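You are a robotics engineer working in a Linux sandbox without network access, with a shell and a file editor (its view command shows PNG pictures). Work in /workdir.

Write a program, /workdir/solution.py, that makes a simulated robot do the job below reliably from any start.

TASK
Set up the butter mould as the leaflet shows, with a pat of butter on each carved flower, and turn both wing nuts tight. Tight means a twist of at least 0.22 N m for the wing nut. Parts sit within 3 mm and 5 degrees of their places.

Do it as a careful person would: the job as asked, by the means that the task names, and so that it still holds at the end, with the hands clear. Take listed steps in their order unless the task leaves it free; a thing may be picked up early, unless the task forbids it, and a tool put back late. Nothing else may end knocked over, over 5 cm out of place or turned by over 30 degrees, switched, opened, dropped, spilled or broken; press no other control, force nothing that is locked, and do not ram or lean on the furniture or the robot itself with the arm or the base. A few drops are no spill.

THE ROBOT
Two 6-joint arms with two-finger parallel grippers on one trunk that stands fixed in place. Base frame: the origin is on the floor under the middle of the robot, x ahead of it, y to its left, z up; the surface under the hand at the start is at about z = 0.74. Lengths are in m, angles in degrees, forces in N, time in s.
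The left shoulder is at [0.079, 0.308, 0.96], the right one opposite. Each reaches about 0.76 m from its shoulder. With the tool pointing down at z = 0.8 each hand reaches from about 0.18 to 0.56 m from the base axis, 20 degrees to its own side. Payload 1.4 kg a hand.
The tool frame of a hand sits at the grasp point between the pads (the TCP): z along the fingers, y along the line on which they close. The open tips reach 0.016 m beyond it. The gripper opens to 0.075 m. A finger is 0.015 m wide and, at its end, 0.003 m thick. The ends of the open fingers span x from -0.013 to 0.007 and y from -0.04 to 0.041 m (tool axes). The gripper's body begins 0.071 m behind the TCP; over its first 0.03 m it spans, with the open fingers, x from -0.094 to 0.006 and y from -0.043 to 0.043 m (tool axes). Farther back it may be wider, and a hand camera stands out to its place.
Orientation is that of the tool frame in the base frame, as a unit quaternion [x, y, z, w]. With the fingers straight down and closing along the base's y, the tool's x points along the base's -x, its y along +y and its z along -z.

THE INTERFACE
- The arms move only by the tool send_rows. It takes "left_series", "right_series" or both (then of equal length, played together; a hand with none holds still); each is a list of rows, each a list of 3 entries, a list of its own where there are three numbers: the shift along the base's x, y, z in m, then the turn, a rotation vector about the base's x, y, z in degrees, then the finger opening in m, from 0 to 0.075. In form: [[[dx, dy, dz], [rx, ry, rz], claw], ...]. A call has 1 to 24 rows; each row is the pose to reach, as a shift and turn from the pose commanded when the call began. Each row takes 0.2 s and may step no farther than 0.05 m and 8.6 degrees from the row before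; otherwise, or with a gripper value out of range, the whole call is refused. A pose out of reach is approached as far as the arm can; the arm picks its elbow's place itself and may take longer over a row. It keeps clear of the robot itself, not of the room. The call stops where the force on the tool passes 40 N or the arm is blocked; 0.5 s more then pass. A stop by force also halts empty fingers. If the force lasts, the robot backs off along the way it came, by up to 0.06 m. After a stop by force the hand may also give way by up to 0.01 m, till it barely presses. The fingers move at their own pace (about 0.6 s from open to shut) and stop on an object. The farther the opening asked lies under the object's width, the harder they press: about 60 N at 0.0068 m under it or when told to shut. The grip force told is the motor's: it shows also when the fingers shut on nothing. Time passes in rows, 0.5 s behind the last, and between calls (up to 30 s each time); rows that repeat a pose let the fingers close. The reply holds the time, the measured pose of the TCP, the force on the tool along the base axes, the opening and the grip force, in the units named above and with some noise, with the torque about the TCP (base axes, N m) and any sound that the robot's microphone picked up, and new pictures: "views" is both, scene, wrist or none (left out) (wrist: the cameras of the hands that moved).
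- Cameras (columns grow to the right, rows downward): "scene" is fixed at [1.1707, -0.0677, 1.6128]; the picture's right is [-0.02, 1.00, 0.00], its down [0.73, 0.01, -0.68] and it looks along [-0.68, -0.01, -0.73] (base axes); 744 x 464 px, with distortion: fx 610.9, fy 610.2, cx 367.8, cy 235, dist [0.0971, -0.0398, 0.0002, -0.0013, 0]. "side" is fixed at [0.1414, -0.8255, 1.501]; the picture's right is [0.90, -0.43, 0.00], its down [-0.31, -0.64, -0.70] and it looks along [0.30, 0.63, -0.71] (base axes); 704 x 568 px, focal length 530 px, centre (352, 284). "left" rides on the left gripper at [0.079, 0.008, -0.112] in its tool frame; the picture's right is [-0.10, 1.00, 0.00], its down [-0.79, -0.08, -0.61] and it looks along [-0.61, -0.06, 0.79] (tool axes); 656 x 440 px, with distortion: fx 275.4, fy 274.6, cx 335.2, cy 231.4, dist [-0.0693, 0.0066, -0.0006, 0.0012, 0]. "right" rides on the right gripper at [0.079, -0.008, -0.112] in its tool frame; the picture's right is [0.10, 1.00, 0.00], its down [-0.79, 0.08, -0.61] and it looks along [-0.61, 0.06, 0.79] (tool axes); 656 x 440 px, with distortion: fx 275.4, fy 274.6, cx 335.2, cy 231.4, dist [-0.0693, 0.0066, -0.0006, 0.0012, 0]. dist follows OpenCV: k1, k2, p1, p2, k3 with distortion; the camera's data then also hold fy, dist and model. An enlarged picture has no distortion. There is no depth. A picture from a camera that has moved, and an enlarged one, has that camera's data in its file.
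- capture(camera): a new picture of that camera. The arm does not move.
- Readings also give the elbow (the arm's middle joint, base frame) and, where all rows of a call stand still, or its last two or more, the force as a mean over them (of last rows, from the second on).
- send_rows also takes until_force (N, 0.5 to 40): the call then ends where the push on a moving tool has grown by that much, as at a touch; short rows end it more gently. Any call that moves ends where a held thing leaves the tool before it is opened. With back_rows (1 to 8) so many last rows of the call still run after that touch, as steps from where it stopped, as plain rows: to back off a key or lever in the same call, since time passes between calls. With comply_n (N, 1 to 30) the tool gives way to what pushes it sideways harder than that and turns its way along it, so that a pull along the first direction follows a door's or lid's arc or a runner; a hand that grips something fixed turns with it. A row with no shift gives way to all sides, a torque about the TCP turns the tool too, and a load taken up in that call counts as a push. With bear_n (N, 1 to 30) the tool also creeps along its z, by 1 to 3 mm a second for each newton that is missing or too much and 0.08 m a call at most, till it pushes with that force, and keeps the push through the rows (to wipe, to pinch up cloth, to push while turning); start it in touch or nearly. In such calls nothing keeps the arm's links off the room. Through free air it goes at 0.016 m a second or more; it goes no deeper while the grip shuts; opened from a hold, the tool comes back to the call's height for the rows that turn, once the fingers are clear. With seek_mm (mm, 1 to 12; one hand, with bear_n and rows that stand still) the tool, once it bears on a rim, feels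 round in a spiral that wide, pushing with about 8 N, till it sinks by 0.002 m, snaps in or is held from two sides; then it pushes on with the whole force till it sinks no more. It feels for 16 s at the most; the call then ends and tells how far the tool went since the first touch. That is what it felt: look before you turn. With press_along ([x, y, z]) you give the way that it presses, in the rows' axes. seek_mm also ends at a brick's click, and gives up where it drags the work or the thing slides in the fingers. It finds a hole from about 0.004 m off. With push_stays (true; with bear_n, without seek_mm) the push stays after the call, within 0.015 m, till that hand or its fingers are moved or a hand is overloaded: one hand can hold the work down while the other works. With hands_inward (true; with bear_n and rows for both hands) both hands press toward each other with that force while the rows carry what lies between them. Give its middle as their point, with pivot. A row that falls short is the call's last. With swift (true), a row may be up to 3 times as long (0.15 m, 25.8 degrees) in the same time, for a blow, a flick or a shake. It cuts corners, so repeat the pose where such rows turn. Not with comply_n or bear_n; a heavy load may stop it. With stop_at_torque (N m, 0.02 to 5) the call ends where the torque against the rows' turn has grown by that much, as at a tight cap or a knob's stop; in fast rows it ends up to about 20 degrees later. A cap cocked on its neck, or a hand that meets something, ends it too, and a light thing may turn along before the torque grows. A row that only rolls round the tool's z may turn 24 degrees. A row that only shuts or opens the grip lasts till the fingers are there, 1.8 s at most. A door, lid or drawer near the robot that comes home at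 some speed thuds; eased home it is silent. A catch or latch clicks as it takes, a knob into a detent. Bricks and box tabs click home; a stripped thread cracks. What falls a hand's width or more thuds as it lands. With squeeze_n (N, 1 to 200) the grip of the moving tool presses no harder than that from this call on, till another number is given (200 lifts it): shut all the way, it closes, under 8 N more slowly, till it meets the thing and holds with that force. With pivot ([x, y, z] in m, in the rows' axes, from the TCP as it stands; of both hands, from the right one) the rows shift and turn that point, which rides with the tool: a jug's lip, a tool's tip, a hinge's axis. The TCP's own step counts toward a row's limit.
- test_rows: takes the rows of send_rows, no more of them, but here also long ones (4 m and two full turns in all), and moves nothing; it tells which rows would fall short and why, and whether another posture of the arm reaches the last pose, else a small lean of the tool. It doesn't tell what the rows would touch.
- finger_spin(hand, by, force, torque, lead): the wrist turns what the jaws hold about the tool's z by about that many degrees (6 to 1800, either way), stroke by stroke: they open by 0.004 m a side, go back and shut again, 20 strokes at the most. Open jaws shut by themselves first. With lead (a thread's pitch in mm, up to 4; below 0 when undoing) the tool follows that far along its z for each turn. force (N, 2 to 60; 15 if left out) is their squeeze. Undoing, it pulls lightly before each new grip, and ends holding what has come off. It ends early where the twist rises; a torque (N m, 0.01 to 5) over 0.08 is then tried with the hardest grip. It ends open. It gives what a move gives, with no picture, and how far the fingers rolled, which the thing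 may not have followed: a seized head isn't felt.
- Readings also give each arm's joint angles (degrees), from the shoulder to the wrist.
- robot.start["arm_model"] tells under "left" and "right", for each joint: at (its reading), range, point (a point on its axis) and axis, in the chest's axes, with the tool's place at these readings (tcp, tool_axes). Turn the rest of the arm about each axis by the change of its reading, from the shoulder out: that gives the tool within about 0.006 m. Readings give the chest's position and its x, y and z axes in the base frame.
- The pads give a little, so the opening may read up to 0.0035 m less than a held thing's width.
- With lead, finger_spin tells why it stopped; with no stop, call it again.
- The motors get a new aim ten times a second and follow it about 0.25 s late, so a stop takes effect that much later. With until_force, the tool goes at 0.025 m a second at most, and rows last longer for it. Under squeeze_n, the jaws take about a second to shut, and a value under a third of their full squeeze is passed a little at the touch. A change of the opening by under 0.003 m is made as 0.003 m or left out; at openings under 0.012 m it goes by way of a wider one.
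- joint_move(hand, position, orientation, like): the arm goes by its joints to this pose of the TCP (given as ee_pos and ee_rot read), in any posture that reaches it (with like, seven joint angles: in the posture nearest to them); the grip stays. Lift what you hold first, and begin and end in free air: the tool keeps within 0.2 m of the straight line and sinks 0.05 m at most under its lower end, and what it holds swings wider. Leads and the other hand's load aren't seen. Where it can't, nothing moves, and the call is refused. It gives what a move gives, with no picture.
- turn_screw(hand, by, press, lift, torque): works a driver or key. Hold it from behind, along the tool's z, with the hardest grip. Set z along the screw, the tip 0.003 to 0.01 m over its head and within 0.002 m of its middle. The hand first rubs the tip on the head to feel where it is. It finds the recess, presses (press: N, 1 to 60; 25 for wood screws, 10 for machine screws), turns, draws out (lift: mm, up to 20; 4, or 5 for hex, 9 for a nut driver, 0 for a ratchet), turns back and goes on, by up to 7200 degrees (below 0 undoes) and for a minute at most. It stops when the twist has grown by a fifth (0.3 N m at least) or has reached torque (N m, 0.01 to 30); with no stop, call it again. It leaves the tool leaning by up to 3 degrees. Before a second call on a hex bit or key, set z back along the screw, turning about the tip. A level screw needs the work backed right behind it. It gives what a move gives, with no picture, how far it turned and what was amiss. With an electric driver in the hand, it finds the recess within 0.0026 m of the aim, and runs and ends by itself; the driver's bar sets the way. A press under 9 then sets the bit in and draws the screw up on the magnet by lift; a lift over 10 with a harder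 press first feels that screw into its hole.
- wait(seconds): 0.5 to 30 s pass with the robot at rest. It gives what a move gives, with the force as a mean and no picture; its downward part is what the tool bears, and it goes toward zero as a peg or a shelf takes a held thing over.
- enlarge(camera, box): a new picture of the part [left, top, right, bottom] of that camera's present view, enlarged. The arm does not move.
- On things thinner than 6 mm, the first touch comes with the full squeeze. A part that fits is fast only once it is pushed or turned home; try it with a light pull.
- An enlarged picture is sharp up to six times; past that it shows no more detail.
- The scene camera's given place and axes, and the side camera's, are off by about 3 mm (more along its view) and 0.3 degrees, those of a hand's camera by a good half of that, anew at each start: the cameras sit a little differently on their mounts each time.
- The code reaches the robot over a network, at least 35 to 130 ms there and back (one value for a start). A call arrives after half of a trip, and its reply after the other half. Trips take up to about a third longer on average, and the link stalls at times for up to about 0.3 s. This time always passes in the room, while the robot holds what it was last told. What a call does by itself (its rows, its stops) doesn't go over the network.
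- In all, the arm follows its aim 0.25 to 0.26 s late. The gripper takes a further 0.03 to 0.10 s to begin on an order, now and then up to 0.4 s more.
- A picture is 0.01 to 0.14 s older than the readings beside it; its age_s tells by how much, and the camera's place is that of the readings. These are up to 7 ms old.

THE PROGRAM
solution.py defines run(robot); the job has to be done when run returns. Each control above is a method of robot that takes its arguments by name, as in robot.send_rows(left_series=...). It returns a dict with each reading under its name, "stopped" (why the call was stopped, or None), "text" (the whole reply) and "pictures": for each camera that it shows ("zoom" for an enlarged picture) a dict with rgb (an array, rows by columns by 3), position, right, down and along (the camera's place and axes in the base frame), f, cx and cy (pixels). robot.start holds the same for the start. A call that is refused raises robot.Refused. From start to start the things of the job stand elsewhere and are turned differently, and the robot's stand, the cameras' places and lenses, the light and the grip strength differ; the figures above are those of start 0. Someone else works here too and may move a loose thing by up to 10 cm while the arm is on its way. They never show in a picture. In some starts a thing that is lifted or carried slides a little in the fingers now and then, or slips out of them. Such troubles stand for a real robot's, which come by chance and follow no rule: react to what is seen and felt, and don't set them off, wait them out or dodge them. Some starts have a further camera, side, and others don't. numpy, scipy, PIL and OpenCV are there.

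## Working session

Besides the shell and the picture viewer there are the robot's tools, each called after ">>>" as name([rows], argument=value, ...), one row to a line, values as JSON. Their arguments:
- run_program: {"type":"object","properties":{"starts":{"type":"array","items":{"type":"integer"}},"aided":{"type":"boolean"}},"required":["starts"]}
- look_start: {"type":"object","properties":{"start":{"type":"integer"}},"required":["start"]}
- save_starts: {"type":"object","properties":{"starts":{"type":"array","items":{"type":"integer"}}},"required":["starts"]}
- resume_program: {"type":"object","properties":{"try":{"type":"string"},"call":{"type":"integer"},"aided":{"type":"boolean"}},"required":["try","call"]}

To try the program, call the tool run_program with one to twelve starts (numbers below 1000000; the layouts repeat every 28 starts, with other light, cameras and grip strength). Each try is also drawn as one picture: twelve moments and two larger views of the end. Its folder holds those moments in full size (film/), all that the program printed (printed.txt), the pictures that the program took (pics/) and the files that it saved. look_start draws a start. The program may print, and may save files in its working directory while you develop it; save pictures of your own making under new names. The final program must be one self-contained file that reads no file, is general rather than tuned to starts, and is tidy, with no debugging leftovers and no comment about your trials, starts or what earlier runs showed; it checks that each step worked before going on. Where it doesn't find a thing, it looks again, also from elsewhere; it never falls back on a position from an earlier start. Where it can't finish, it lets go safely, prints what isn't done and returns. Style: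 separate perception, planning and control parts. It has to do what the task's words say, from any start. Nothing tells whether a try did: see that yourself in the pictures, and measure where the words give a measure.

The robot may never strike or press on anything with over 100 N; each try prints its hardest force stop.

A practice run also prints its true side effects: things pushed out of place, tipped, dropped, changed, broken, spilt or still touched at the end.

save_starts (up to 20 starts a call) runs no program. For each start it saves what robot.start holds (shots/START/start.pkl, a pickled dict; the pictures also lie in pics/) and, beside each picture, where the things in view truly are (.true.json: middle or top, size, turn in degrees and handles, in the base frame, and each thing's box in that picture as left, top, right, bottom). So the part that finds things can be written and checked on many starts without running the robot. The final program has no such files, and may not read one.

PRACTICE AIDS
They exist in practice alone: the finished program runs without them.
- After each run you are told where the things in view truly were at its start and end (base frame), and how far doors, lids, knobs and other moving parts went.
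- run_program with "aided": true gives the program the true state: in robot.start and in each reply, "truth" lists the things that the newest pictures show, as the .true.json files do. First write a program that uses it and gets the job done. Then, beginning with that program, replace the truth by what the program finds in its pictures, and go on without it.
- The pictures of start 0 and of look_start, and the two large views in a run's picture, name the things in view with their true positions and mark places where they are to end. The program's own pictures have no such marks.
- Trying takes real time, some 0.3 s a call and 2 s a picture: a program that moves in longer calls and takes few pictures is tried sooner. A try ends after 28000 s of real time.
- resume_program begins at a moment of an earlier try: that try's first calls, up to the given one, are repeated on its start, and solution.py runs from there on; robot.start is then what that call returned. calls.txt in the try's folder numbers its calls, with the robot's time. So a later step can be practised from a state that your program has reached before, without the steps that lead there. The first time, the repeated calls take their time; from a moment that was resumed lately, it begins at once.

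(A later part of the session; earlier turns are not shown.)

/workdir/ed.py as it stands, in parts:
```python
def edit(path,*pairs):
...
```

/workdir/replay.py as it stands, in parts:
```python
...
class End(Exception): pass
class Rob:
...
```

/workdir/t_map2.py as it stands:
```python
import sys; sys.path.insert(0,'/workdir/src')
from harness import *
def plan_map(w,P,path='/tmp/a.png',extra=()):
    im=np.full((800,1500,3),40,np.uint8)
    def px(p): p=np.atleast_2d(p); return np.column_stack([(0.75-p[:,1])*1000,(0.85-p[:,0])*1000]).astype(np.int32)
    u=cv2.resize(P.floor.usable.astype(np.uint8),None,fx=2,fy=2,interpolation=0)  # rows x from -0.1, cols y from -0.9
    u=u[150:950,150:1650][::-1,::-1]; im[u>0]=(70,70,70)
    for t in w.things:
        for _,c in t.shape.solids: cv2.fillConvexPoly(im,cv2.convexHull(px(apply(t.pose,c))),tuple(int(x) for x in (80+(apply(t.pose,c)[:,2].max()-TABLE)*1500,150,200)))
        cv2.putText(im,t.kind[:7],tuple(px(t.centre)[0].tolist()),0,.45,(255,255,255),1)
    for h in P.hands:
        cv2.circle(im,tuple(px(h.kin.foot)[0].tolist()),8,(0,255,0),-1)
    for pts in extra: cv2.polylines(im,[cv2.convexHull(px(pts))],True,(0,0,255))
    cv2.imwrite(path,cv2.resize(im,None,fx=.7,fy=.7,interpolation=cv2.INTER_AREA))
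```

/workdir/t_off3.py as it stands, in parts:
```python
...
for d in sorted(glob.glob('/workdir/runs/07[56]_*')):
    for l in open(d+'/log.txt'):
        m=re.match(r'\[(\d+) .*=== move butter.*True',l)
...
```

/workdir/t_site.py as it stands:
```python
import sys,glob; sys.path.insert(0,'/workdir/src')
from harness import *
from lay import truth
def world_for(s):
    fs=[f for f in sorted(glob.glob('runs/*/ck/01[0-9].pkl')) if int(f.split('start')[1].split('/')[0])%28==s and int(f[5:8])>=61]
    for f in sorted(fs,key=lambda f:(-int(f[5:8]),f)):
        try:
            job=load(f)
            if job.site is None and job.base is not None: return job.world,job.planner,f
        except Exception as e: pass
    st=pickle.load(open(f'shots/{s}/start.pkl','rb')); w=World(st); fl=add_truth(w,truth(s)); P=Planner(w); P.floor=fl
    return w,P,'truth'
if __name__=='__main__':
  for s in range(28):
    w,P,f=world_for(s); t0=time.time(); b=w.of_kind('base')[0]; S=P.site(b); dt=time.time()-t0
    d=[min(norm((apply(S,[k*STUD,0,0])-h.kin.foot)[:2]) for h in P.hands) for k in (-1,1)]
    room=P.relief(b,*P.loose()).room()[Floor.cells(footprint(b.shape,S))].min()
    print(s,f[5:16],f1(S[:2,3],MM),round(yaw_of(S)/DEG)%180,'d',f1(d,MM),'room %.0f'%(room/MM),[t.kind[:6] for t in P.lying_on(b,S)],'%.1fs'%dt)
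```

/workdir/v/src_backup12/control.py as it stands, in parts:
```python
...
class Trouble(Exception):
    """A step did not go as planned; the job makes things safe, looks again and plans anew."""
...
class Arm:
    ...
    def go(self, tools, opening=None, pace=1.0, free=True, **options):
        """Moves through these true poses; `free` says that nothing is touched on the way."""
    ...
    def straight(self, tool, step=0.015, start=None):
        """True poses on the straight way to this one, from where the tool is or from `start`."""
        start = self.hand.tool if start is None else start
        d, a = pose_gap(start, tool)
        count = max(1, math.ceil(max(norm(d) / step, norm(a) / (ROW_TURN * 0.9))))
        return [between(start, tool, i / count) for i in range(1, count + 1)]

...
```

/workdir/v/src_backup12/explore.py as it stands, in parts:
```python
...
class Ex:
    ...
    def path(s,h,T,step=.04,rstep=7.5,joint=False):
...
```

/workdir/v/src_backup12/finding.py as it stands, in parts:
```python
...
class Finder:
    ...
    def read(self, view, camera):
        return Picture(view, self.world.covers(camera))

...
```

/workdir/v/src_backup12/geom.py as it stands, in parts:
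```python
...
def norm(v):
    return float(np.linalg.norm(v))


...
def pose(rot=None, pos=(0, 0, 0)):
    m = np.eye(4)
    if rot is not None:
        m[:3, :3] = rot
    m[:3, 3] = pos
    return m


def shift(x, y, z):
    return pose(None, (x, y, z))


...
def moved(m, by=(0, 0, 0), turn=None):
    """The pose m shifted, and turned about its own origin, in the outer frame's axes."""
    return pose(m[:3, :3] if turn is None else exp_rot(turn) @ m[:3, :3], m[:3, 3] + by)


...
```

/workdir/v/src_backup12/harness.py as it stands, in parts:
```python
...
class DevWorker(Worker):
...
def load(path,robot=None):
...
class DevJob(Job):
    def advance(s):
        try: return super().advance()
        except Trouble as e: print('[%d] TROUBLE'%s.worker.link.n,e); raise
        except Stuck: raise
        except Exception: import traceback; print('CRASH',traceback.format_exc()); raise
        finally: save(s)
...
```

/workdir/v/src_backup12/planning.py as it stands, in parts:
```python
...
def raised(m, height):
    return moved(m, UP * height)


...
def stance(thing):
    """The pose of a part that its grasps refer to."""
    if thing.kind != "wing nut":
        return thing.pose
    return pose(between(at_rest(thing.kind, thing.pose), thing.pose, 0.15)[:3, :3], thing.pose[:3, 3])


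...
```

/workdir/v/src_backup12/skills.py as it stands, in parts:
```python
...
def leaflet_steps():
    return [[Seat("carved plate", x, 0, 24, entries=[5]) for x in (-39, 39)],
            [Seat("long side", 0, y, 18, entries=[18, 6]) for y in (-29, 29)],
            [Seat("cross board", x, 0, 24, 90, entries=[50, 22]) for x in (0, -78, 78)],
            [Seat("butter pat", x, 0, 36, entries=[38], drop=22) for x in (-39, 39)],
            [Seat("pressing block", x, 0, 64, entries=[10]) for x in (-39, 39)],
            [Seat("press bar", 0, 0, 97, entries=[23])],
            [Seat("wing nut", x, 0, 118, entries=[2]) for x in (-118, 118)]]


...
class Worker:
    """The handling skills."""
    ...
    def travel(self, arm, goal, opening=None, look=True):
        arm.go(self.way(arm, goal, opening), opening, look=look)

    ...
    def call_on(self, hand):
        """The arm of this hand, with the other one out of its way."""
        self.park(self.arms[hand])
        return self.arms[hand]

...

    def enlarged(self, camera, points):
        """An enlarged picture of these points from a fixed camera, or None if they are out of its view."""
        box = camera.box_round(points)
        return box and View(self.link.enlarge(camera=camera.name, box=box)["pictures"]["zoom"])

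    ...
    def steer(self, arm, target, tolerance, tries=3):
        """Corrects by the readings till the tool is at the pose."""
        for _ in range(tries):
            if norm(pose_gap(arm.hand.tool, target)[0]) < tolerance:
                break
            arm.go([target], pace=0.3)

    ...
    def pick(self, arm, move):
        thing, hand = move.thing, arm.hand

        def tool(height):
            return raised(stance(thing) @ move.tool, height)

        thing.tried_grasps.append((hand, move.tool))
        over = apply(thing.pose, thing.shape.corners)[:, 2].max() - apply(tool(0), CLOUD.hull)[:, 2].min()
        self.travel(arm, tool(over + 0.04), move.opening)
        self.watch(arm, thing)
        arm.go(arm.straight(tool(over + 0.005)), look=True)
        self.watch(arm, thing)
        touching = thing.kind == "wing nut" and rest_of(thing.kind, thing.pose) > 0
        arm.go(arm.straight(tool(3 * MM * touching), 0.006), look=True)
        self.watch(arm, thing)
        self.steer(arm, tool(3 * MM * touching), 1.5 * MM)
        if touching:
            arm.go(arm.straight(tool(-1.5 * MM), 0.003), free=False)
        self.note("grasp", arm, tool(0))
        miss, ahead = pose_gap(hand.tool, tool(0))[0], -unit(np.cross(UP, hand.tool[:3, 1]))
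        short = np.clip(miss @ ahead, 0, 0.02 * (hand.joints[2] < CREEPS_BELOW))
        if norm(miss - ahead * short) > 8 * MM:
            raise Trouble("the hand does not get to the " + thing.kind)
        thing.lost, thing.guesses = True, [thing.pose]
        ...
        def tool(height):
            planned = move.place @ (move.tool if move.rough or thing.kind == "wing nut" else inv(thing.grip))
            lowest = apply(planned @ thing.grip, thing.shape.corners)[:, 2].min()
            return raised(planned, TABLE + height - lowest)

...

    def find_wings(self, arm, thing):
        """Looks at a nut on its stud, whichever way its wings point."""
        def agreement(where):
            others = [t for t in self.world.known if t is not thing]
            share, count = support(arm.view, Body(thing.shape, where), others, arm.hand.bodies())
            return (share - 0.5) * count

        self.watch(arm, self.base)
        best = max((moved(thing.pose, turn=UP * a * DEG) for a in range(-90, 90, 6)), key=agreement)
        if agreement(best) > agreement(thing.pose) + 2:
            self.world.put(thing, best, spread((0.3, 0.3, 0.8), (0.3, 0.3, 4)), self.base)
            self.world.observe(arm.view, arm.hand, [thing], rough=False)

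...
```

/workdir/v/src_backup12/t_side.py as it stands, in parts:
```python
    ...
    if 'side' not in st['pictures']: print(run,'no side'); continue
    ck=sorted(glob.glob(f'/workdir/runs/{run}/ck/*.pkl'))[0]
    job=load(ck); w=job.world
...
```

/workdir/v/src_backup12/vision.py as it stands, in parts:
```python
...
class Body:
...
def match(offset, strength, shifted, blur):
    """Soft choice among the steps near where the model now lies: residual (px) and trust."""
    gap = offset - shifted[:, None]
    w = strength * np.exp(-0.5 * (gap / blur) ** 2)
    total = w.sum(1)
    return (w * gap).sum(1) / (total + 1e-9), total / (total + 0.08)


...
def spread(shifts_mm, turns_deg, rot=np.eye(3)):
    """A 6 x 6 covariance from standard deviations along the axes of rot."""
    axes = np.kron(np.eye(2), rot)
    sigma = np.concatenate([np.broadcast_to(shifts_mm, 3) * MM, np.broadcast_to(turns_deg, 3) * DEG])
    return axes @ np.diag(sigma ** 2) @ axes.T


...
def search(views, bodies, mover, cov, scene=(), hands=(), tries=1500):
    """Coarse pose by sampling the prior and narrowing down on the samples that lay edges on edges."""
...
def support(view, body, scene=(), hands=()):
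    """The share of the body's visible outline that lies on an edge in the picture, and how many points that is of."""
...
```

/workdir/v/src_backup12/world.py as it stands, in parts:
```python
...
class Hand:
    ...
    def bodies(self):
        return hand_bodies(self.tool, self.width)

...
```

View /tmp/m.png

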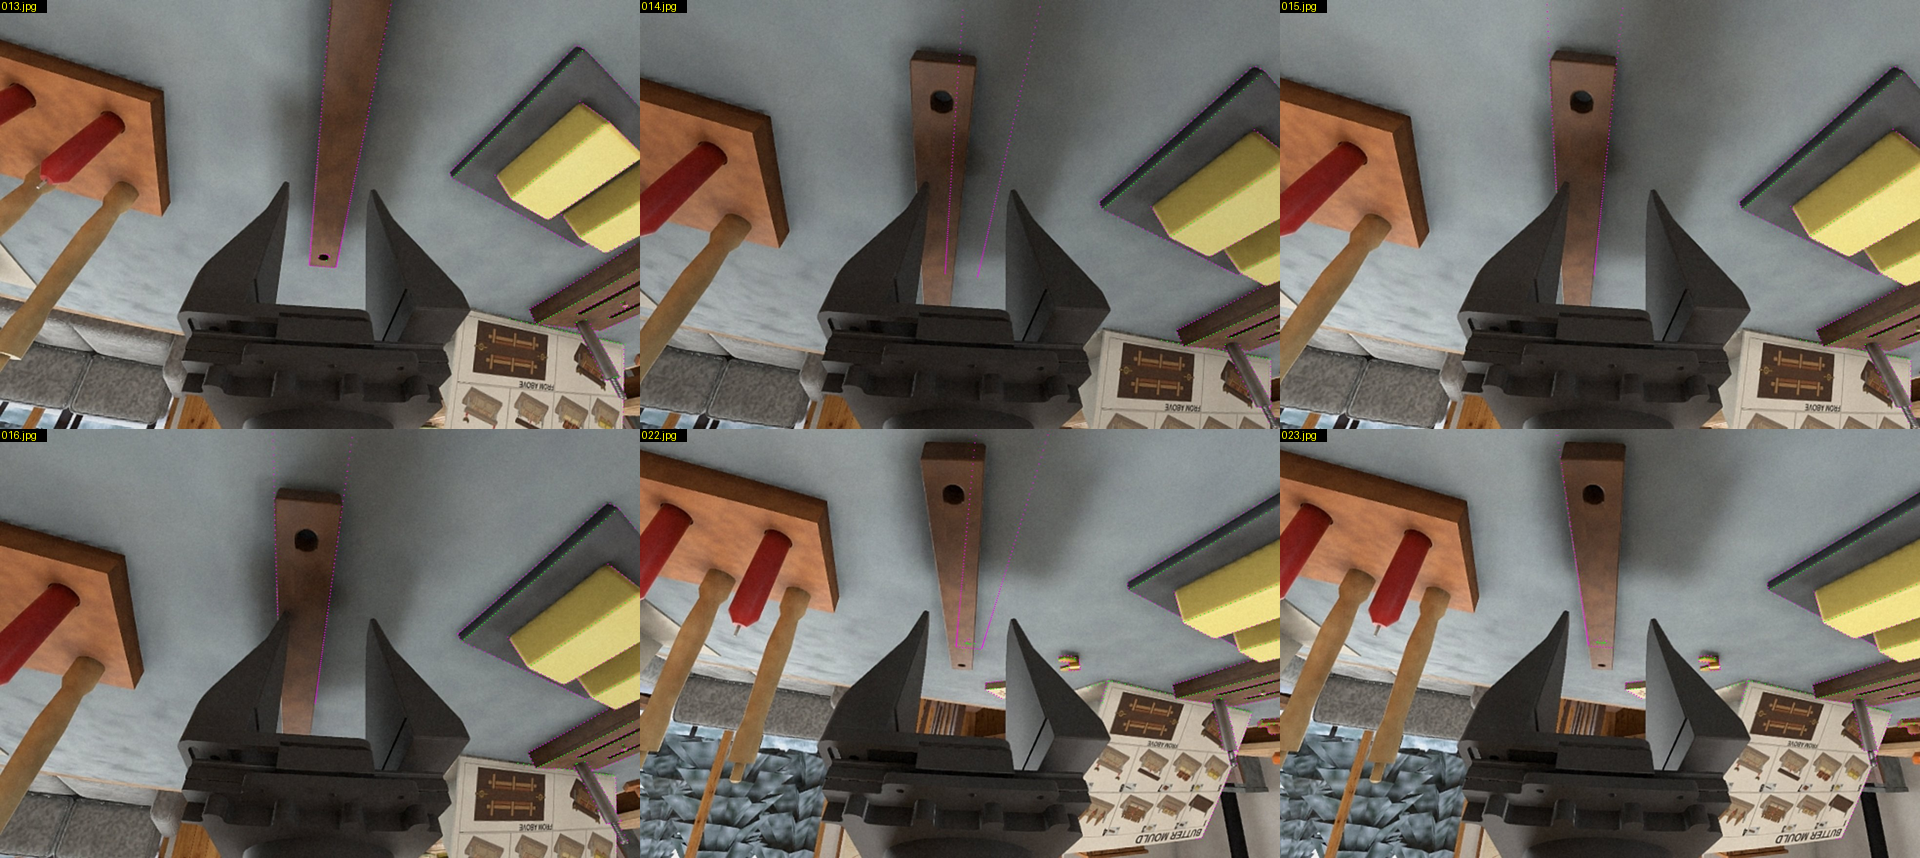

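```bash
cd /workdir; grep -n "def support" -B2 -A28 src/vision.py; sed -n '/^class Thing/,/^class /p' src/world.py; sed -n '/    def observe/,$p' src/world.py; sed -n '/    def spot/,/^    def [a-z]*(/p' src/finding.py | head -60
```

```text
295-
296-
297:def support(view, body, scene=(), hands=()):
298-    """The share of the body's visible outline that lies on an edge in the picture, and how many points that is of."""
299-    e = visible_edges(view, body, scene, hands, 3.0)
300-    weight = e["weight"] * np.where(e["rim"], 1, 0.3)
301-    if weight.sum() < 1:
302-        return 0.0, 0.0
303-    offset, strength = find_edges(view, e, 3)
304-    hit = np.minimum((strength * np.exp(-0.5 * (offset / 1.0) ** 2)).max(1) / 0.3, 1)
305-    return float(hit @ weight / weight.sum()), float(weight.sum())
class Thing(Body):
    """A part on the table, in the mould (`base` is set) or in a hand (`holder` is set, `grip` is its pose there)."""

    def __init__(self, shape, where):
        super().__init__(shape, where)
        self.kind = shape.name
        self.holder = self.grip = self.base = None
        self.seen, self.tried_grasps, self.strikes, self.shoves = (0.0, 0.0), [], 0, 0
        self.lost, self.handled, self.guesses = False, False, []

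    def fits(self, least=0.62):
        """Whether the last picture agreed with the pose, or showed too little of the thing to tell."""
        return self.seen[0] > least or self.seen[1] < 10

    @property
    def centre(self):
        return apply(self.pose, UP * self.shape.size[2] / 2)

    def correct(self, step):
        if self.holder:
            self.grip = moved(self.grip, step[:3], step[3:])
        else:
            self.pose = moved(self.pose, step[:3], step[3:])


class World:
    def observe(self, view, camera, things=None, rough=True):
        """Fits the things to a picture of this camera and updates the filter. Each thing's `seen` tells how it fits."""
        view.pose = camera.pose
        scene, covers, shown = self.known, self.covers(camera), []
        for t in scene if things is None else things:
            t.seen = (0.0, 0.0)
            if len(visible_edges(view, t, scene, covers)["pixel"]) >= 10:
                shown.append(t)
        if not shown:
            return
        pivot = camera.tool[:3, 3] if isinstance(camera, Hand) else view.pose[:3, 3]
        movers = [Mover(view, pivot)] + [Mover(t, t.pose[:3, 3]) for t in shown]
        rows = np.vstack([self.rows(item, m.pivot) for item, m in zip([camera] + shown, movers)])
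        prior = rows @ self.cov @ rows.T + np.kron(np.eye(len(movers)), spread(0.03, 0.01))
        if rough:
            riders = [Mover(b, pivot) for b in covers[:3 * isinstance(camera, Hand)]]
            self.find_roughly(view, camera, movers, prior, riders, covers)
        left = fit([view], shown, movers, prior, scene, covers)
        for t in shown:
            t.seen = support(view, t, scene, covers)
        good = [t for t in shown if t.seen[0] > 0.55]
        if len(good) < len(shown):
            left = fit([view], good, movers, prior, scene, covers, blurs=(1.3, 1.0))
        found = np.concatenate([m.state for m in movers])
        fitted = view.pose
        for m in movers[1:]:
            m.set(np.zeros(6))
        gain = np.linalg.solve(prior, rows @ self.cov).T
        step = gain @ found
        self.cov = self.cov - gain @ (prior - left) @ gain.T
        self.cov = (self.cov + self.cov.T) / 2
        self.correct(step)
        if isinstance(camera, Hand):
            rest = inv(camera.tool) @ fitted @ inv(camera.mount)
            camera.error[Hand.SLACK] += np.concatenate([rest[:3, 3], log_rot(rest[:3, :3])])
            self.follow_hands()

    def find_roughly(self, view, camera, movers, prior, riders, covers):
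        """Brings the camera, then each thing, within the fit's reach, where the filter is less sure than that."""
        def blur(i, cov):
            pts = apply(movers[i].thing.pose, movers[i].thing.shape.corners[::3])
            pts = pts[view.project(pts)[1] > 0.03]
            rows = np.vstack([pull_rows(view, pts, np.tile(a, (len(pts), 1)), movers[i].pivot) for a in np.eye(2)])
            return math.sqrt(np.median(((rows @ cov) * rows).sum(1))) if len(pts) else 0.0

        def settle(i):
            """Takes mover i as known: the others follow as far as they are bound to it."""
            nonlocal prior
            at = np.arange(6 * i, 6 * i + 6)
            gain = np.linalg.solve(prior[np.ix_(at, at)] + np.eye(6) * 1e-10, prior[at]).T
            step = (gain @ (movers[i].state - expected[i])).reshape(-1, 6)
            prior = prior - gain @ prior[at]
            for j in waiting:
                expected[j] += step[j]
                movers[j].set(expected[j].copy())

        def own(i):
            return prior[6 * i:6 * i + 6, 6 * i:6 * i + 6]

        expected = np.zeros((len(movers), 6))
        waiting = sorted(range(1, len(movers)), key=lambda i: -norm(movers[i].thing.shape.size))
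        given = prior - prior[:, :6] @ np.linalg.solve(prior[:6, :6], prior[:6])
        steady = [i for i in waiting if movers[i].thing.holder is not camera
                  and np.trace(given[6 * i:6 * i + 3, 6 * i:6 * i + 3]) < (6 * MM) ** 2]
        if steady:
            i = max(steady, key=lambda i: norm(movers[i].thing.shape.size) / norm(movers[i].pivot - view.pose[:3, 3]))
            cov = self.doubt(movers[i].thing, camera)
            if blur(i, cov) > 2.0:
                about = carried(np.eye(3), movers[0].pivot - movers[i].pivot)
                search([view], [movers[j].thing for j in steady], movers[0], 1.5 * about @ cov @ about.T, self.known, covers)
                for m in riders:
                    m.set(movers[0].state)
            held = [j for j in waiting if j not in steady]
            waiting, rest = held, waiting
            settle(0)
            waiting = rest
        while waiting:
            i = waiting.pop(0)
            thing = movers[i].thing
            cov = own(i) if steady else self.doubt(thing, camera)
            if thing.holder and np.trace(cov[:3, :3]) > (6 * MM) ** 2:
                try_out(view, movers[i], cov, self.known, covers)
                settle(i)
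            elif blur(i, cov) > 2.5:
                search([view], [thing], movers[i], cov, self.known, covers, tries=1000)
                settle(i)
    def spot(self, view, camera, thing, reach):
        """The best sighting of a lost thing within this reach of where it was, on the table or on other things, or None."""
        area = np.clip(thing.centre[:2] + np.outer([-1, 1], [1, 1]) * (reach + norm(thing.shape.size[:2]) / 2), *WORK_AREA)
        picture, known = self.read(view, camera), self.world.known
        ways = [looks for looks in STRAYS if looks.shape.name == thing.kind]
        if not ways:
            parts = [(t.shape, inv(thing.pose) @ t.pose) for t in self.world.things if thing in (t, t.base)]
            tones = "brown cream tan yellow orange" if parts[1:] else "brown"
            ways = [Looks(joined(thing.kind, thing.shape.size, parts), [(3, tones), (22, tones)], 48, period=2 * math.pi, cell=4)]
        kin = {looks.shape.name for looks in STRAYS if looks.tones == ways[0].tones} | {"leaflet"}
        free = picture.open_pixels([t for t in known if t.kind in kin])
        heights = cv2.erode(Floor.heights_of(t for t in known if t.kind != "leaflet" and not t.holder), disc(1))
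        expected = [ways[0].refine(picture, where, known) for where in thing.guesses + [thing.pose] * (thing.kind == "base")]
        sightings = []
        for looks, level in itertools.product(ways, LEVELS if reach < 0.5 and thing.kind != "base" else [0]):
            for where in looks.places(picture, free, area, level):
                lying = looks.settled(where, heights)
                if abs(apply(lying, UP * thing.shape.size[2] / 2)[2] - apply(where, UP * thing.shape.size[2] / 2)[2]) < 0.012:
                    sightings.append(looks.refine(picture, lying, known, is_perched(thing.kind, lying)))
        sightings = [s for s in expected if s.share > 0.25] + [s for s in sightings if s.share > 0.5]
        sightings = [s for s in sightings if all(norm(s.centre - t.centre) > 8 * MM for t in known)]
        return max(sightings, key=lambda s: s.quality * min(s.share + 0.5, 1), default=None)

    def add_holders(self):
        """Tells the boards from their stand, and puts the slate under the butter."""
        world = self.world
        for full in world.of_kind(FULL_RACK.name):
            world.things.remove(full)
            for kind, place in [("board stand", np.eye(4))] + RACK_SLOTS:
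                thing = world.add(Thing(SHAPES[kind], full.pose @ place), np.zeros((6, 6)))
                world.put(thing, thing.pose, spread((1.5, 0.5, 0.2), (0.5, 0.2, 0.5), thing.pose[:3, :3]), full)
        a, b = (t.pose[:3, 3] for t in world.of_kind("butter pat"))
        if norm(a - b) < 0.1:
            where = pose(rot_z(math.atan2(*(a - b)[1::-1])), (*(a + b)[:2] / 2, TABLE))
            world.add(Thing(SHAPES["slate"], where), spread((3, 3, 0.2), (0.2, 0.2, 2)))

    def floor(self):
```

```bash
cd /workdir; cat replay.py; cat /tmp/q1.txt | wc -l; grep -E "FAIL|LOOP|Trace" /tmp/q1.txt
```

```text
import sys; sys.path.insert(0,'/workdir/src')
import harness
from harness import *
harness.REC=False
class End(Exception): pass
class Rob:
    class Refused(Exception): pass
    start=None
    def __init__(s,d,n,last): s.d,s.n,s.last=d,n,last
    def __getattr__(s,k):
        def call(**kw):
            s.n+=1
            if s.n>s.last: raise End('end')
            kk,kw0,r=pickle.load(open(f'{s.d}/rec/{s.n:03d}.pkl','rb'))
            if kk!=k: raise End(f'{s.n}: wanted {k}, was {kk}')
            return r
        return call
def patch(job):
    for t in job.world.things:
        for k,v in dict(handled=False,guesses=[]).items(): t.__dict__.setdefault(k,v)
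def replay(d,n,last):
    d=os.path.abspath(d); job=load(f'{d}/ck/{n:03d}.pkl',Rob(d,n,last)); patch(job)
    os.makedirs('/tmp/rp',exist_ok=True); os.chdir('/tmp/rp')
    try: job.work()
    except End as e: print('END',e)
    os.chdir('/workdir'); return job
if __name__=='__main__': replay(sys.argv[1],int(sys.argv[2]),int(sys.argv[3]))
8
```

```bash
cd /workdir; python - <<'E'
from ed import edit
edit('skills', (('''    def find_wings(self, arm, thing):''','''            self.world.put(thing, best, spread((0.3'''),'''    def find_wings(self, arm, thing):
        """Looks at a nut on its stud, whichever way its wings point."""
        self.watch(arm, self.base)
        best = self.better_pose(arm, thing, [moved(thing.pose, turn=UP * a * DEG) for a in range(-90, 90, 6)], 2)
        if best is not None:
'''),
('''    def enlarged(self, camera, points):''','''    def better_pose(self, arm, thing, poses, margin):
        """The one of these poses that the hand's last picture shows best, if by this margin better than the model's."""
        def agreement(where):
            others = [t for t in self.world.known if t is not thing]
            share, count = support(arm.view, Body(thing.shape, where), others, arm.hand.bodies())
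            return (share - 0.5) * count

        best = max(poses, key=agreement)
        return best if agreement(best) > agreement(thing.pose) + margin else None

    def enlarged(self, camera, points):'''),
('''        thing.tried_grasps.append((hand, move.tool))
''','''        def watch():
            """The long edges of the bar also fit where someone has slid it along them."""
            self.watch(arm, thing)
            slid = [thing.pose @ shift(x, 0, 0) for x in np.linspace(-0.1, 0.1, 11)]
            if norm(thing.centre - centre) > 0.015 or (
                    thing.kind == "press bar" and self.better_pose(arm, thing, slid, 7) is not None):
                thing.lost = True
                raise Trouble("the %s has been moved" % thing.kind)

        centre = thing.centre
        thing.tried_grasps.append((hand, move.tool))
'''),
('''        self.travel(arm, tool(over + 0.04), move.opening)
        self.watch(arm, thing)
        arm.go(arm.straight(tool(over + 0.005)), look=True)
        self.watch(arm, thing)
''','''        self.travel(arm, tool(over + 0.04), move.opening)
        watch()
        arm.go(arm.straight(tool(over + 0.005)), look=True)
        watch()
'''),
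('''0.006), look=True)
        self.watch(arm, thing)
        self.steer(arm, tool(3''','''0.006), look=True)
        watch()
        self.steer(arm, tool(3'''))
E
sed -n '/def find_wings/,/def screw_down/p' src/skills.py
cat > t_slid2.py <<'E'
"""For each pick in these runs: how far the estimate shifts while the hand comes down, and the bar's lengthwise margin."""
import sys,glob,re,io,contextlib
from replay import *
import skills
def pick(self,arm,move):
    thing=move.thing; c=thing.centre; out=[]
    real=self.watch
    def watch(arm,*things):
        real(arm,*things)
        if thing.holder: return
        m=''
        if thing.kind=='press bar':
            others=[t for t in self.world.known if t is not thing]
            sc=[]
            for x in np.linspace(-.1,.1,11):
                s,n=support(arm.view,Body(thing.shape,thing.pose@shift(x,0,0)),others,arm.hand.bodies()); sc.append((s-.5)*n)
            m='/%.1f'%(max(sc)-sc[5])
        out.append('%.0f%s'%(norm(thing.centre-c)/MM,m))
    self.watch=watch
    try: PICK(self,arm,move)
    except Trouble as e: out.append(str(e))
    finally:
        del self.watch; print(self.link.n,thing.kind,*out,file=sys.stderr)
    raise End('done')
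PICK=skills.Worker.pick; skills.Worker.pick=pick
harness.save=lambda j:None
DevWorker.note=lambda *a:None
def work(self):
    self.advance()
for d in sys.argv[2:]:
    print('==',d,file=sys.stderr)
    L=open(d+'/log.txt').read().split('\n')
    for i,l in enumerate(L):
        m=re.match(r'\[(\d+) \d+s\] === move (.*?) (left|right)',l)
        if m and re.search(sys.argv[1],m.group(2)) and os.path.exists(f'{d}/ck/{int(m.group(1)):03d}.pkl'):
            n=int(m.group(1)); dd=os.path.abspath(d); job=load(f'{dd}/ck/{n:03d}.pkl',Rob(dd,n,n+14))
            nxt=min(int(os.path.basename(f)[:3]) for f in glob.glob(dd+'/ck/*.pkl') if int(os.path.basename(f)[:3])>n)
            mv=load(f'{dd}/ck/{nxt:03d}.pkl'); k=mv.world.things.index(mv.move.thing); M=mv.move
            M.thing=job.world.things[k]; M.hand=job.world.hands[M.hand.name]
            with contextlib.redirect_stdout(io.StringIO()):
                try: job.worker.pick(job.worker.call_on(M.hand),M)
                except End as e:
                    if str(e)!='done': print(n,e,file=sys.stderr)
E
timeout 550 python t_slid2.py bar runs/083_start50 runs/083_start25 runs/083_start51 runs/083_start24 runs/080_start2[012] runs/076* runs/075* 2>&1 | tail -70
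```

```text
    def find_wings(self, arm, thing):
        """Looks at a nut on its stud, whichever way its wings point."""
        self.watch(arm, self.base)
        best = self.better_pose(arm, thing, [moved(thing.pose, turn=UP * a * DEG) for a in range(-90, 90, 6)], 2)
        if best is not None:
            self.world.put(thing, best, spread((0.3, 0.3, 0.8), (0.3, 0.3, 4)), self.base)
            self.world.observe(arm.view, arm.hand, [thing], rough=False)

    def screw_down(self, seat):
== runs/083_start50
15 press bar 0/0.0 21/5.3 the press bar has been moved
35 press bar the press bar is not where it should be
45 press bar 2/0.0 1/0.0 1/0.0
103 press bar 0/0.0 0/5.7 0/41.9 the press bar has been moved
397 press bar 0/0.0 0/34.3 the press bar has been moved
== runs/083_start25
38 press bar the press bar is not where it should be
44 press bar 1/0.0 1/19.1 the press bar has been moved
53 press bar 1/0.0 1/21.4 the press bar has been moved
67 press bar 2/0.0 2/0.0 2/0.0
295 press bar 0/0.0 0/25.6 the press bar has been moved
== runs/083_start51
14 press bar 1/0.0 1/14.0 the press bar has been moved
28 press bar 1/0.0 1/0.0 1/0.0
326 press bar 0/0.0 0/13.4 the press bar has been moved
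== runs/083_start24
14 press bar 3/0.0 3/13.4 the press bar has been moved
294 press bar 1/0.0 1/30.2 the press bar has been moved
== runs/080_start20
311 press bar 0/0.0 0/0.0 0/0.0
350 press bar 0/0.0 0/14.8 the press bar has been moved
== runs/080_start21
264 press bar 0/0.0 0/11.1 the press bar has been moved
== runs/080_start22
14 press bar 0/31.5 the press bar has been moved
47 press bar 1/0.0 1/16.3 the press bar has been moved
120 press bar 0/0.0 0/16.5 the press bar has been moved
396 press bar 0/1.3 the press bar is not where it should be
403 press bar 2/0.0 2/10.7 the press bar has been moved
415 press bar 1/7.7 the press bar has been moved
== runs/076_start57
261 press bar 0/0.0 0/33.9 the press bar has been moved
== runs/076_start58
14 press bar 2/0.0 3/39.6 the press bar has been moved
264 press bar 0/0.0 0/16.4 the press bar has been moved
== runs/076_start72
244 press bar 0/0.0 0/31.7 the press bar has been moved
259 press bar 1/0.0 1/0.0 1/0.0
297 press bar 0/0.0 0/29.2 the press bar has been moved
== runs/076_start73
48 press bar 0/0.0 0/0.0 0/0.0
192 press bar 0/0.0 0/28.6 the press bar has been moved
202 press bar 1/7.3 the press bar has been moved
217 press bar 1/0.0 1/0.0 1/0.0
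403 press bar 0/0.0 0/18.3 the press bar has been moved
== runs/075_start59
239 press bar 1/0.0 1/14.1 the press bar has been moved
== runs/075_start68
246 press bar 0/0.0 0/0.0 0/21.9 the press bar has been moved
== runs/075_start69
107 press bar 0/0.0 0/0.0 0/0.0
285 press bar 0/0.0 1/36.8 the press bar has been moved
== runs/075_start89
237 press bar 0/0.2 0/32.0 the press bar has been moved
```

```bash
cd /workdir; sed -i "s/sc.append((s-.5)\*n)/sc.append(s*(n>40))/; s|m='/%.1f'%(max(sc)-sc\[5\])|m='/%.2f+%.2f'%(sc[5],max(sc)-sc[5])|; s/^PICK=skills/skills.Worker.better_pose=lambda *a:None\nPICK=skills/" t_slid2.py; sed -i 's/> 0.015 or (/> 0.05 or (/' src/skills.py; timeout 550 python t_slid2.py bar runs/083_start50 runs/083_start25 runs/083_start51 runs/083_start24 runs/080_start2[012] runs/076* runs/075* 2>&1 | grep -v == | tail -70
```

```text
19 press bar 0/1.00+0.00 21/0.87+0.00 21/0.84+0.00 the hand does not get to the press bar
35 press bar the press bar is not where it should be
45 press bar 2/0.94+0.00 1/0.96+0.00 1/0.91+0.00
107 press bar 0/1.00+0.00 0/0.99+0.00 0/0.98+0.00
403 press bar 0/0.99+0.00 0/0.89+0.00 0/0.77+0.00
38 press bar the press bar is not where it should be
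47 press bar 1/1.00+0.00 1/1.00+0.00 1/1.00+0.00
56 press bar 1/1.00+0.00 1/1.00+0.00 1/0.99+0.00
67 press bar 2/0.99+0.00 2/0.98+0.00 2/0.99+0.00
301 press bar 0/1.00+0.00 0/0.98+0.00 0/0.99+0.00
18 press bar 1/1.00+0.00 1/0.99+0.00 2/0.99+0.00
28 press bar 1/0.99+0.00 1/0.99+0.00 1/0.89+0.00
330 press bar 0/1.00+0.00 0/1.00+0.00 0/1.00+0.00
20 press bar 3/1.00+0.00 3/1.00+0.00 3/1.00+0.00
298 press bar 1/0.98+0.00 1/0.91+0.00 1/0.94+0.00
311 press bar 0/0.99+0.00 0/0.98+0.00 0/0.94+0.00
354 press bar 0/1.00+0.00 0/1.00+0.00 0/1.00+0.00
268 press bar 0/1.00+0.00 0/1.00+0.00 0/1.00+0.00
19 press bar 0/0.96+0.00 0/0.93+0.00 1/0.92+0.00 the hand does not get to the press bar
50 press bar 1/1.00+0.00 1/1.00+0.00 1/1.00+0.00
124 press bar 0/1.00+0.00 0/1.00+0.00 0/1.00+0.00
396 press bar 0/0.70+0.04 the press bar is not where it should be
408 press bar 2/1.00+0.00 2/1.00+0.00 2/1.00+0.00
422 press bar 1/1.00+0.00 1/1.00+0.00 1/0.97+0.00
265 press bar 0/1.00+0.00 0/1.00+0.00 0/1.00+0.00
20 press bar 2/1.00+0.00 3/1.00+0.00 3/0.98+0.00
267 press bar 0/1.00+0.00 0/0.99+0.00 0/0.99+0.00
249 press bar 0/0.98+0.00 0/0.98+0.00 0/0.98+0.00
259 press bar 1/0.98+0.00 1/0.97+0.00 1/0.93+0.00
303 press bar 0/0.97+0.00 0/1.00+0.00 0/1.00+0.00
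48 press bar 0/1.00+0.00 0/0.98+0.00 0/0.99+0.00
197 press bar 0/1.00+0.00 0/1.00+0.00 0/1.00+0.00
206 press bar 1/1.00+0.00 1/0.98+0.00 1/0.97+0.00
217 press bar 1/1.00+0.00 1/0.97+0.00 1/0.96+0.00
409 press bar 0/1.00+0.00 0/0.99+0.00 0/1.00+0.00
243 press bar 1/1.00+0.00 1/0.99+0.00 1/0.99+0.00
249 press bar 0/0.94+0.00 0/0.92+0.00 0/0.92+0.00
107 press bar 0/0.97+0.00 0/0.98+0.00 0/0.92+0.00
290 press bar 0/1.00+0.00 1/0.99+0.00 1/0.97+0.00
241 press bar 0/0.99+0.00 0/0.98+0.00 0/0.95+0.00
```

```bash
cd /workdir; cp v/src_backup12/skills.py src/skills.py; python - <<'E'
from ed import edit
edit('skills', 
('''        thing, hand = move.thing, arm.hand

        def tool(height):
            return raised(stance(thing) @ move.tool, height)

''','''        thing, hand, centre = move.thing, arm.hand, move.thing.centre

        def tool(height):
            return raised(stance(thing) @ move.tool, height)

        def watch():
            self.watch(arm, thing)
            if norm(thing.centre - centre) > 0.015:
                thing.lost = True
                raise Trouble("the %s has been moved" % thing.kind)

'''),
('''        self.travel(arm, tool(over + 0.04), move.opening)
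        self.watch(arm, thing)
        arm.go(arm.straight(tool(over + 0.005)), look=True)
        self.watch(arm, thing)
''','''        self.travel(arm, tool(over + 0.04), move.opening)
        watch()
        arm.go(arm.straight(tool(over + 0.005)), look=True)
        watch()
'''),
('''0.006), look=True)
        self.watch(arm, thing)
        self.steer(arm, tool(3''','''0.006), look=True)
        watch()
        self.steer(arm, tool(3'''))
E
sed -i '/^skills.Worker.better_pose/d' t_slid2.py
timeout 400 python t_slid2.py 'nut|plate|block' runs/083_start50 runs/083_start51 runs/080_start22 runs/076_start72 2>&1 | grep -v == | tr '\n' ';'; echo; wc -l /tmp/q1.txt; grep -E "FAIL|LOOP|Trace" /tmp/q1.txt
```

```text
73 carved plate 1 1 1;85 wing nut 0 0 0;95 wing nut 0 1 1;121 wing nut 0 0 0;136 wing nut 1 0 1 the grip on the wing nut failed;150 wing nut 1 1 1;161 wing nut 0 0 0;189 carved plate 0 0 0;199 carved plate 0 0 0;214 carved plate 0 0 0;362 pressing block 0 0 0;381 pressing block 0 0 0;421 wing nut 0 0 0;522 wing nut 0 0 0;59 wing nut 1 1 1;74 wing nut 4 4 4;87 wing nut 0 0 1;111 carved plate 1 1 1;128 carved plate 2 2 2;138 carved plate 0 1 1;300 pressing block 0 0 0;315 pressing block 0 0 0;349 wing nut 0 0 0;443 wing nut 0 0 1;40 wing nut 0 0 1;61 wing nut 2 2 2;73 carved plate 2 1 1;85 carved plate 1 1 1;96 wing nut 1 1 1;138 pressing block 0 0 0;150 carved plate 0 0 0;166 carved plate 0 1 1;369 pressing block 0 0 0;383 pressing block 0 0 0;443 wing nut 0 0 0;20 wing nut 0 0 0;33 wing nut 0 1 0;45 wing nut 2 2 2;67 carved plate 0 0 0;83 carved plate 0 0 0;231 pressing block 0 0 0;286 pressing block 3 3 3;314 wing nut the wing nut is not where it should be;325 wing nut 1 1 1;425 wing nut 0 0 0;
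35 /tmp/q1.txt
```

```bash
cd /workdir; timeout 560 python t_plan3.py $(for k in 4 5 6; do for s in $(seq 0 27); do echo -n "$s:$k "; done; done) > /tmp/q2.txt 2>&1; wc -l /tmp/q1.txt /tmp/q2.txt; grep -hE "FAIL|LOOP|Trace" /tmp/q1.txt /tmp/q2.txt
```

```text
   84 /tmp/q1.txt
   77 /tmp/q2.txt
  161 total
```

```bash
cd /workdir; cat /tmp/q1.txt /tmp/q2.txt | grep -oE "<<[^>]*d(6[6-9]|7|8)[0-9]*>>.*" | grep -E "d(6[6-9][0-9]|[78][0-9][0-9])>>" | cut -c1-260; cat /tmp/q1.txt /tmp/q2.txt | grep -c NUDGE; cat /tmp/q1.txt /tmp/q2.txt | awk '{print $(NF-1)}' | sort | uniq -c | tr '\n' ' '
```

```text
<<pre [670.7 609.0] d684>> ...crL9:0.6 ...prL57:10.1 ..wiL0:4.0  n23 18s
<<pre [732.6 -287.9] d673>> ~wil(-19,0.0) BASE [455.0 0.0] 90 (0.0, 'gap 107', '0s') caR40:1.7 RAKE ca l c4.7 picklean 46 along 122 spare 58/121 pull [-65.3 -25.1] caL29:2.4 ...crL40:1.3 ....~prr(19,0.0) RAKE pr r c4.6 picklean 53 along 122 spare 293/68 pull [
<<pre [749.1 -352.7] d691>> ~prr(10,0.0) RAKE ca l c3.4 picklean 29 along 120 spare 100/82 pull [-69.9 3.6] ~cal!(21,0.1) .........prR58:10.1 ... n23 10s
<<pre [728.2 -456.3] d686>> ~wir(40,0.0) BASE [380.0 -60.0] 90 (0.0, 'gap 91', '0s') .caR29:1.7 ...crL40:1.4 ....prR58:10.4 ... n18 7s
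<<pre [752.2 -381.6] d697>> ~wir_(47,7.5) ~wir(-9,0.0) BASE [365.0 90.0] 90 (0.0, 'gap 96', '0s') .~prr(10,0.0) RAKE ca l c3.4 picklean 29 along 120 spare 100/82 pull [-69.9 3.6] ~cal!(21,0.1) .........~prr(9,0.0) RAKE pr r c4.1 picklean 47 along 122 spare 190
<<car [730.7 503.7] d701>> ~cal!(55,11.2) ~wil(-9,0.1) ~wil(-20,0.0) BASE [305.0 15.0] 90 (0.0, 'gap 78', '1s') .caR20:0.7 ............ n20 7s
<<car [749.0 274.1] d689>> BASE [455.0 0.0] 90 (0.0, 'gap 107', '0s') caR40:1.7 caL47:15.2 ...crL40:1.3 ....prR40:1.0 ... n20 9s
<<pre [725.5 -608.6] d733>> ....RAKE pr r c4.6 picklean 52 along 122 spare 246/65 pull [-125.6 33.4] prR49:1.4 ... n20 15s
6
      6 n17      21 n18      23 n19      36 n20      51 n21      11 n22       9 n23       3 n24       1 n25 
```

>>> run_program(starts=[26,27,46,47])

```text
start 26: the program ran to its end; ended at 1254 s after 472 calls; force stops 0; side effects: none; picture: runs/084_start26/film.png
truly, at the start (base frame, m): mould base middle [0.442, 0.025, 0.8], turned -82.0 degrees; long side middle [0.412, 0.451, 0.776], turned -4.0 degrees; long side middle [0.409, 0.401, 0.776], turned -4.0 degrees; cross board middle [0.406, 0.351, 0.773], turned -4.0 degrees; cross board middle [0.403, 0.301, 0.773], turned -4.0 degrees; cross board middle [0.4, 0.251, 0.773], turned -4.0 degrees; carved plate middle [0.614, 0.38, 0.746], turned -174.0 degrees; butter pat middle [0.395, -0.239, 0.762], turned -1.0 degrees; pressing block middle [0.582, 0.171, 0.756], turned 95.0 degrees; carved plate middle [0.576, -0.179, 0.746], turned -27.0 degrees; butter pat middle [0.394, -0.325, 0.762], turned -1.0 degrees; pressing block middle [0.623, -0.378, 0.756], turned -11.0 degrees; press bar middle [0.29, -0.291, 0.747], turned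 -83.0 degrees; wing nut middle [0.512, 0.266, 0.749], turned -40.0 degrees; wing nut middle [0.282, -0.076, 0.749], turned -88.0 degrees; board stand middle [0.406, 0.351, 0.75], turned -94.0 degrees
truly, at the end (base frame, m): mould base middle [0.377, 0.014, 0.8], turned -89.0 degrees; long side middle [0.406, 0.015, 0.786], turned -89.0 degrees; long side middle [0.348, 0.014, 0.786], turned -89.0 degrees; cross board middle [0.377, 0.014, 0.789], turned 1.0 degrees; cross board middle [0.379, -0.064, 0.789], turned 1.0 degrees; cross board middle [0.376, 0.093, 0.789], turned 1.0 degrees; carved plate middle [0.377, 0.053, 0.77], turned 91.0 degrees; butter pat middle [0.379, -0.024, 0.79], turned 92.0 degrees; pressing block middle [0.379, -0.024, 0.82], turned 91.0 degrees; carved plate middle [0.378, -0.024, 0.77], turned 91.0 degrees; butter pat middle [0.378, 0.052, 0.79], turned 91.0 degrees; pressing block middle [0.376, 0.054, 0.82], turned 91.0 degrees; press bar middle [0.377, 0.014, 0.844], turned -89.0 degrees; wing nut middle [0.375, 0.132, 0.862], turned 50.0 degrees; wing nut middle [0.379, -0.103, 0.862], turned 109.0 degrees; little fir middle [0.38, -0.59, 0.767], turned -90.0 degrees
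calls 472 troubles 1 [] The mould is set up and both wing nuts are tight.

start 27: the program ran to its end; ended at 1251 s after 475 calls; force stops 0; side effects: none; picture: runs/084_start27/film.png
truly, at the start (base frame, m): mould base middle [0.547, -0.057, 0.8], turned 92.0 degrees; long side middle [0.385, 0.469, 0.776], turned -7.0 degrees; long side middle [0.378, 0.419, 0.776], turned -7.0 degrees; cross board middle [0.372, 0.37, 0.773], turned -7.0 degrees; cross board middle [0.365, 0.32, 0.773], turned -7.0 degrees; cross board middle [0.359, 0.271, 0.773], turned -7.0 degrees; carved plate middle [0.625, 0.372, 0.746], turned -9.0 degrees; butter pat middle [0.405, -0.197, 0.762], turned 0.0 degrees; pressing block middle [0.597, 0.271, 0.756], turned 65.0 degrees; carved plate middle [0.301, -0.327, 0.746], turned -115.0 degrees; butter pat middle [0.405, -0.283, 0.762], turned 0.0 degrees; pressing block middle [0.646, -0.337, 0.756], turned 126.0 degrees; press bar middle [0.318, 0.009, 0.747], turned -94.0 degrees; wing nut middle [0.414, 0.128, 0.749], turned 105.0 degrees; wing nut middle [0.436, 0.02, 0.749], turned 62.0 degrees; board stand middle [0.372, 0.37, 0.75], turned -97.0 degrees
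truly, at the end (base frame, m): mould base middle [0.357, 0.044, 0.8], turned 89.0 degrees; long side middle [0.386, 0.044, 0.786], turned -91.0 degrees; long side middle [0.328, 0.045, 0.786], turned -92.0 degrees; cross board middle [0.356, 0.044, 0.789], turned -2.0 degrees; cross board middle [0.354, -0.034, 0.789], turned -2.0 degrees; cross board middle [0.359, 0.122, 0.789], turned -1.0 degrees; carved plate middle [0.358, 0.083, 0.77], turned -92.0 degrees; pressing block middle [0.356, 0.006, 0.82], turned 89.0 degrees; carved plate middle [0.355, 0.006, 0.77], turned -91.0 degrees; butter pat middle [0.356, 0.083, 0.79], turned 88.0 degrees; pressing block middle [0.358, 0.084, 0.82], turned -91.0 degrees; press bar middle [0.356, 0.044, 0.844], turned -91.0 degrees; wing nut middle [0.36, 0.162, 0.862], turned -129.0 degrees; wing nut middle [0.354, -0.074, 0.862], turned -63.0 degrees; board stand middle [0.372, 0.37, 0.75], turned -97.0 degrees; little fir middle [0.38, -0.59, 0.767], turned -90.0 degrees
calls 475 troubles 1 [] The mould is set up and both wing nuts are tight.

start 46: the program ran to its end; ended at 1581 s after 608 calls; force stops 0; side effects: none; picture: runs/084_start46/film.png
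truly, at the start (base frame, m): mould base middle [0.512, 0.037, 0.8], turned -89.0 degrees; long side middle [0.414, 0.437, 0.776], turned 31.0 degrees; long side middle [0.44, 0.394, 0.776], turned 31.0 degrees; cross board middle [0.466, 0.351, 0.773], turned 31.0 degrees; cross board middle [0.492, 0.309, 0.773], turned 31.0 degrees; cross board middle [0.518, 0.266, 0.773], turned 31.0 degrees; carved plate middle [0.764, 0.393, 0.746], turned -94.0 degrees; butter pat middle [0.461, -0.181, 0.762], turned -6.0 degrees; pressing block middle [0.389, 0.145, 0.756], turned -139.0 degrees; carved plate middle [0.469, -0.377, 0.746], turned 41.0 degrees; butter pat middle [0.453, -0.267, 0.762], turned -6.0 degrees; pressing block middle [0.687, -0.346, 0.756], turned 83.0 degrees; press bar middle [0.351, -0.214, 0.747], turned 95.0 degrees; wing nut middle [0.372, -0.014, 0.749], turned -106.0 degrees; wing nut middle [0.685, -0.212, 0.749], turned 127.0 degrees; little fir middle [0.38, -0.59, 0.767], turned -90.0 degrees
truly, at the end (base frame, m): mould base middle [0.362, 0.094, 0.8], turned -89.0 degrees; long side middle [0.391, 0.095, 0.786], turned -89.0 degrees; long side middle [0.333, 0.093, 0.786], turned 91.0 degrees; cross board middle [0.362, 0.094, 0.789], turned 1.0 degrees; cross board middle [0.364, 0.016, 0.789], turned 1.0 degrees; cross board middle [0.36, 0.172, 0.789], turned 1.0 degrees; carved plate middle [0.361, 0.133, 0.77], turned -89.0 degrees; butter pat middle [0.362, 0.134, 0.79], turned 92.0 degrees; pressing block middle [0.362, 0.056, 0.82], turned -89.0 degrees; carved plate middle [0.363, 0.055, 0.77], turned 91.0 degrees; butter pat middle [0.364, 0.053, 0.79], turned 91.0 degrees; pressing block middle [0.361, 0.133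, 0.82], turned 92.0 degrees; press bar middle [0.36, 0.093, 0.844], turned -89.0 degrees; wing nut middle [0.359, 0.212, 0.862], turned 67.0 degrees; wing nut middle [0.364, -0.024, 0.862], turned 123.0 degrees; little fir middle [0.38, -0.59, 0.767], turned -90.0 degrees
calls 608 troubles 4 [] The mould is set up and both wing nuts are tight.

start 47: the program ran to its end; ended at 1278 s after 495 calls; force stops 0; side effects: none; picture: runs/084_start47/film.png
truly, at the start (base frame, m): mould base middle [0.408, 0.063, 0.8], turned 150.0 degrees; long side middle [0.397, 0.495, 0.776], turned 12.0 degrees; long side middle [0.407, 0.446, 0.776], turned 12.0 degrees; cross board middle [0.418, 0.397, 0.773], turned 12.0 degrees; cross board middle [0.429, 0.349, 0.773], turned 12.0 degrees; cross board middle [0.439, 0.3, 0.773], turned 12.0 degrees; carved plate middle [0.656, 0.388, 0.746], turned -96.0 degrees; butter pat middle [0.275, -0.141, 0.762], turned 21.0 degrees; pressing block middle [0.574, 0.254, 0.756], turned 81.0 degrees; carved plate middle [0.648, -0.225, 0.746], turned -180.0 degrees; butter pat middle [0.306, -0.221, 0.762], turned 21.0 degrees; pressing block middle [0.468, -0.163, 0.756], turned 175.0 degrees; press bar middle [0.449, -0.379, 0.747], turned -168.0 degrees; wing nut middle [0.236, 0.304, 0.749], turned -111.0 degrees; wing nut middle [0.27, 0.232, 0.749], turned -65.0 degrees; butter slate middle [0.291, -0.181, 0.744], turned -69.0 degrees
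truly, at the end (base frame, m): mould base middle [0.399, 0.034, 0.8], turned 101.0 degrees; long side middle [0.428, 0.04, 0.786], turned -79.0 degrees; long side middle [0.371, 0.029, 0.786], turned -79.0 degrees; cross board middle [0.4, 0.035, 0.789], turned 11.0 degrees; cross board middle [0.415, -0.042, 0.801], turned 11.0 degrees; cross board middle [0.384, 0.111, 0.789], turned 11.0 degrees; carved plate middle [0.407, -0.005, 0.77], turned -78.0 degrees; butter pat middle [0.407, -0.004, 0.79], turned 102.0 degrees; pressing block middle [0.393, 0.072, 0.82], turned 101.0 degrees; carved plate middle [0.392, 0.073, 0.77], turned -79.0 degrees; butter pat middle [0.393, 0.072, 0.79], turned -78.0 degrees; pressing block middle [0.408, -0.004, 0.82], turned -79.0 degrees; press bar middle [0.399, 0.034, 0.844], turned -78.0 degrees; wing nut middle [0.376, 0.15, 0.862], turned 58.0 degrees; wing nut middle [0.423, -0.082, 0.862], turned 109.0 degrees; little fir middle [0.33, -0.54, 0.767], turned -90.0 degrees
calls 495 troubles 1 [] The mould is set up and both wing nuts are tight.
```

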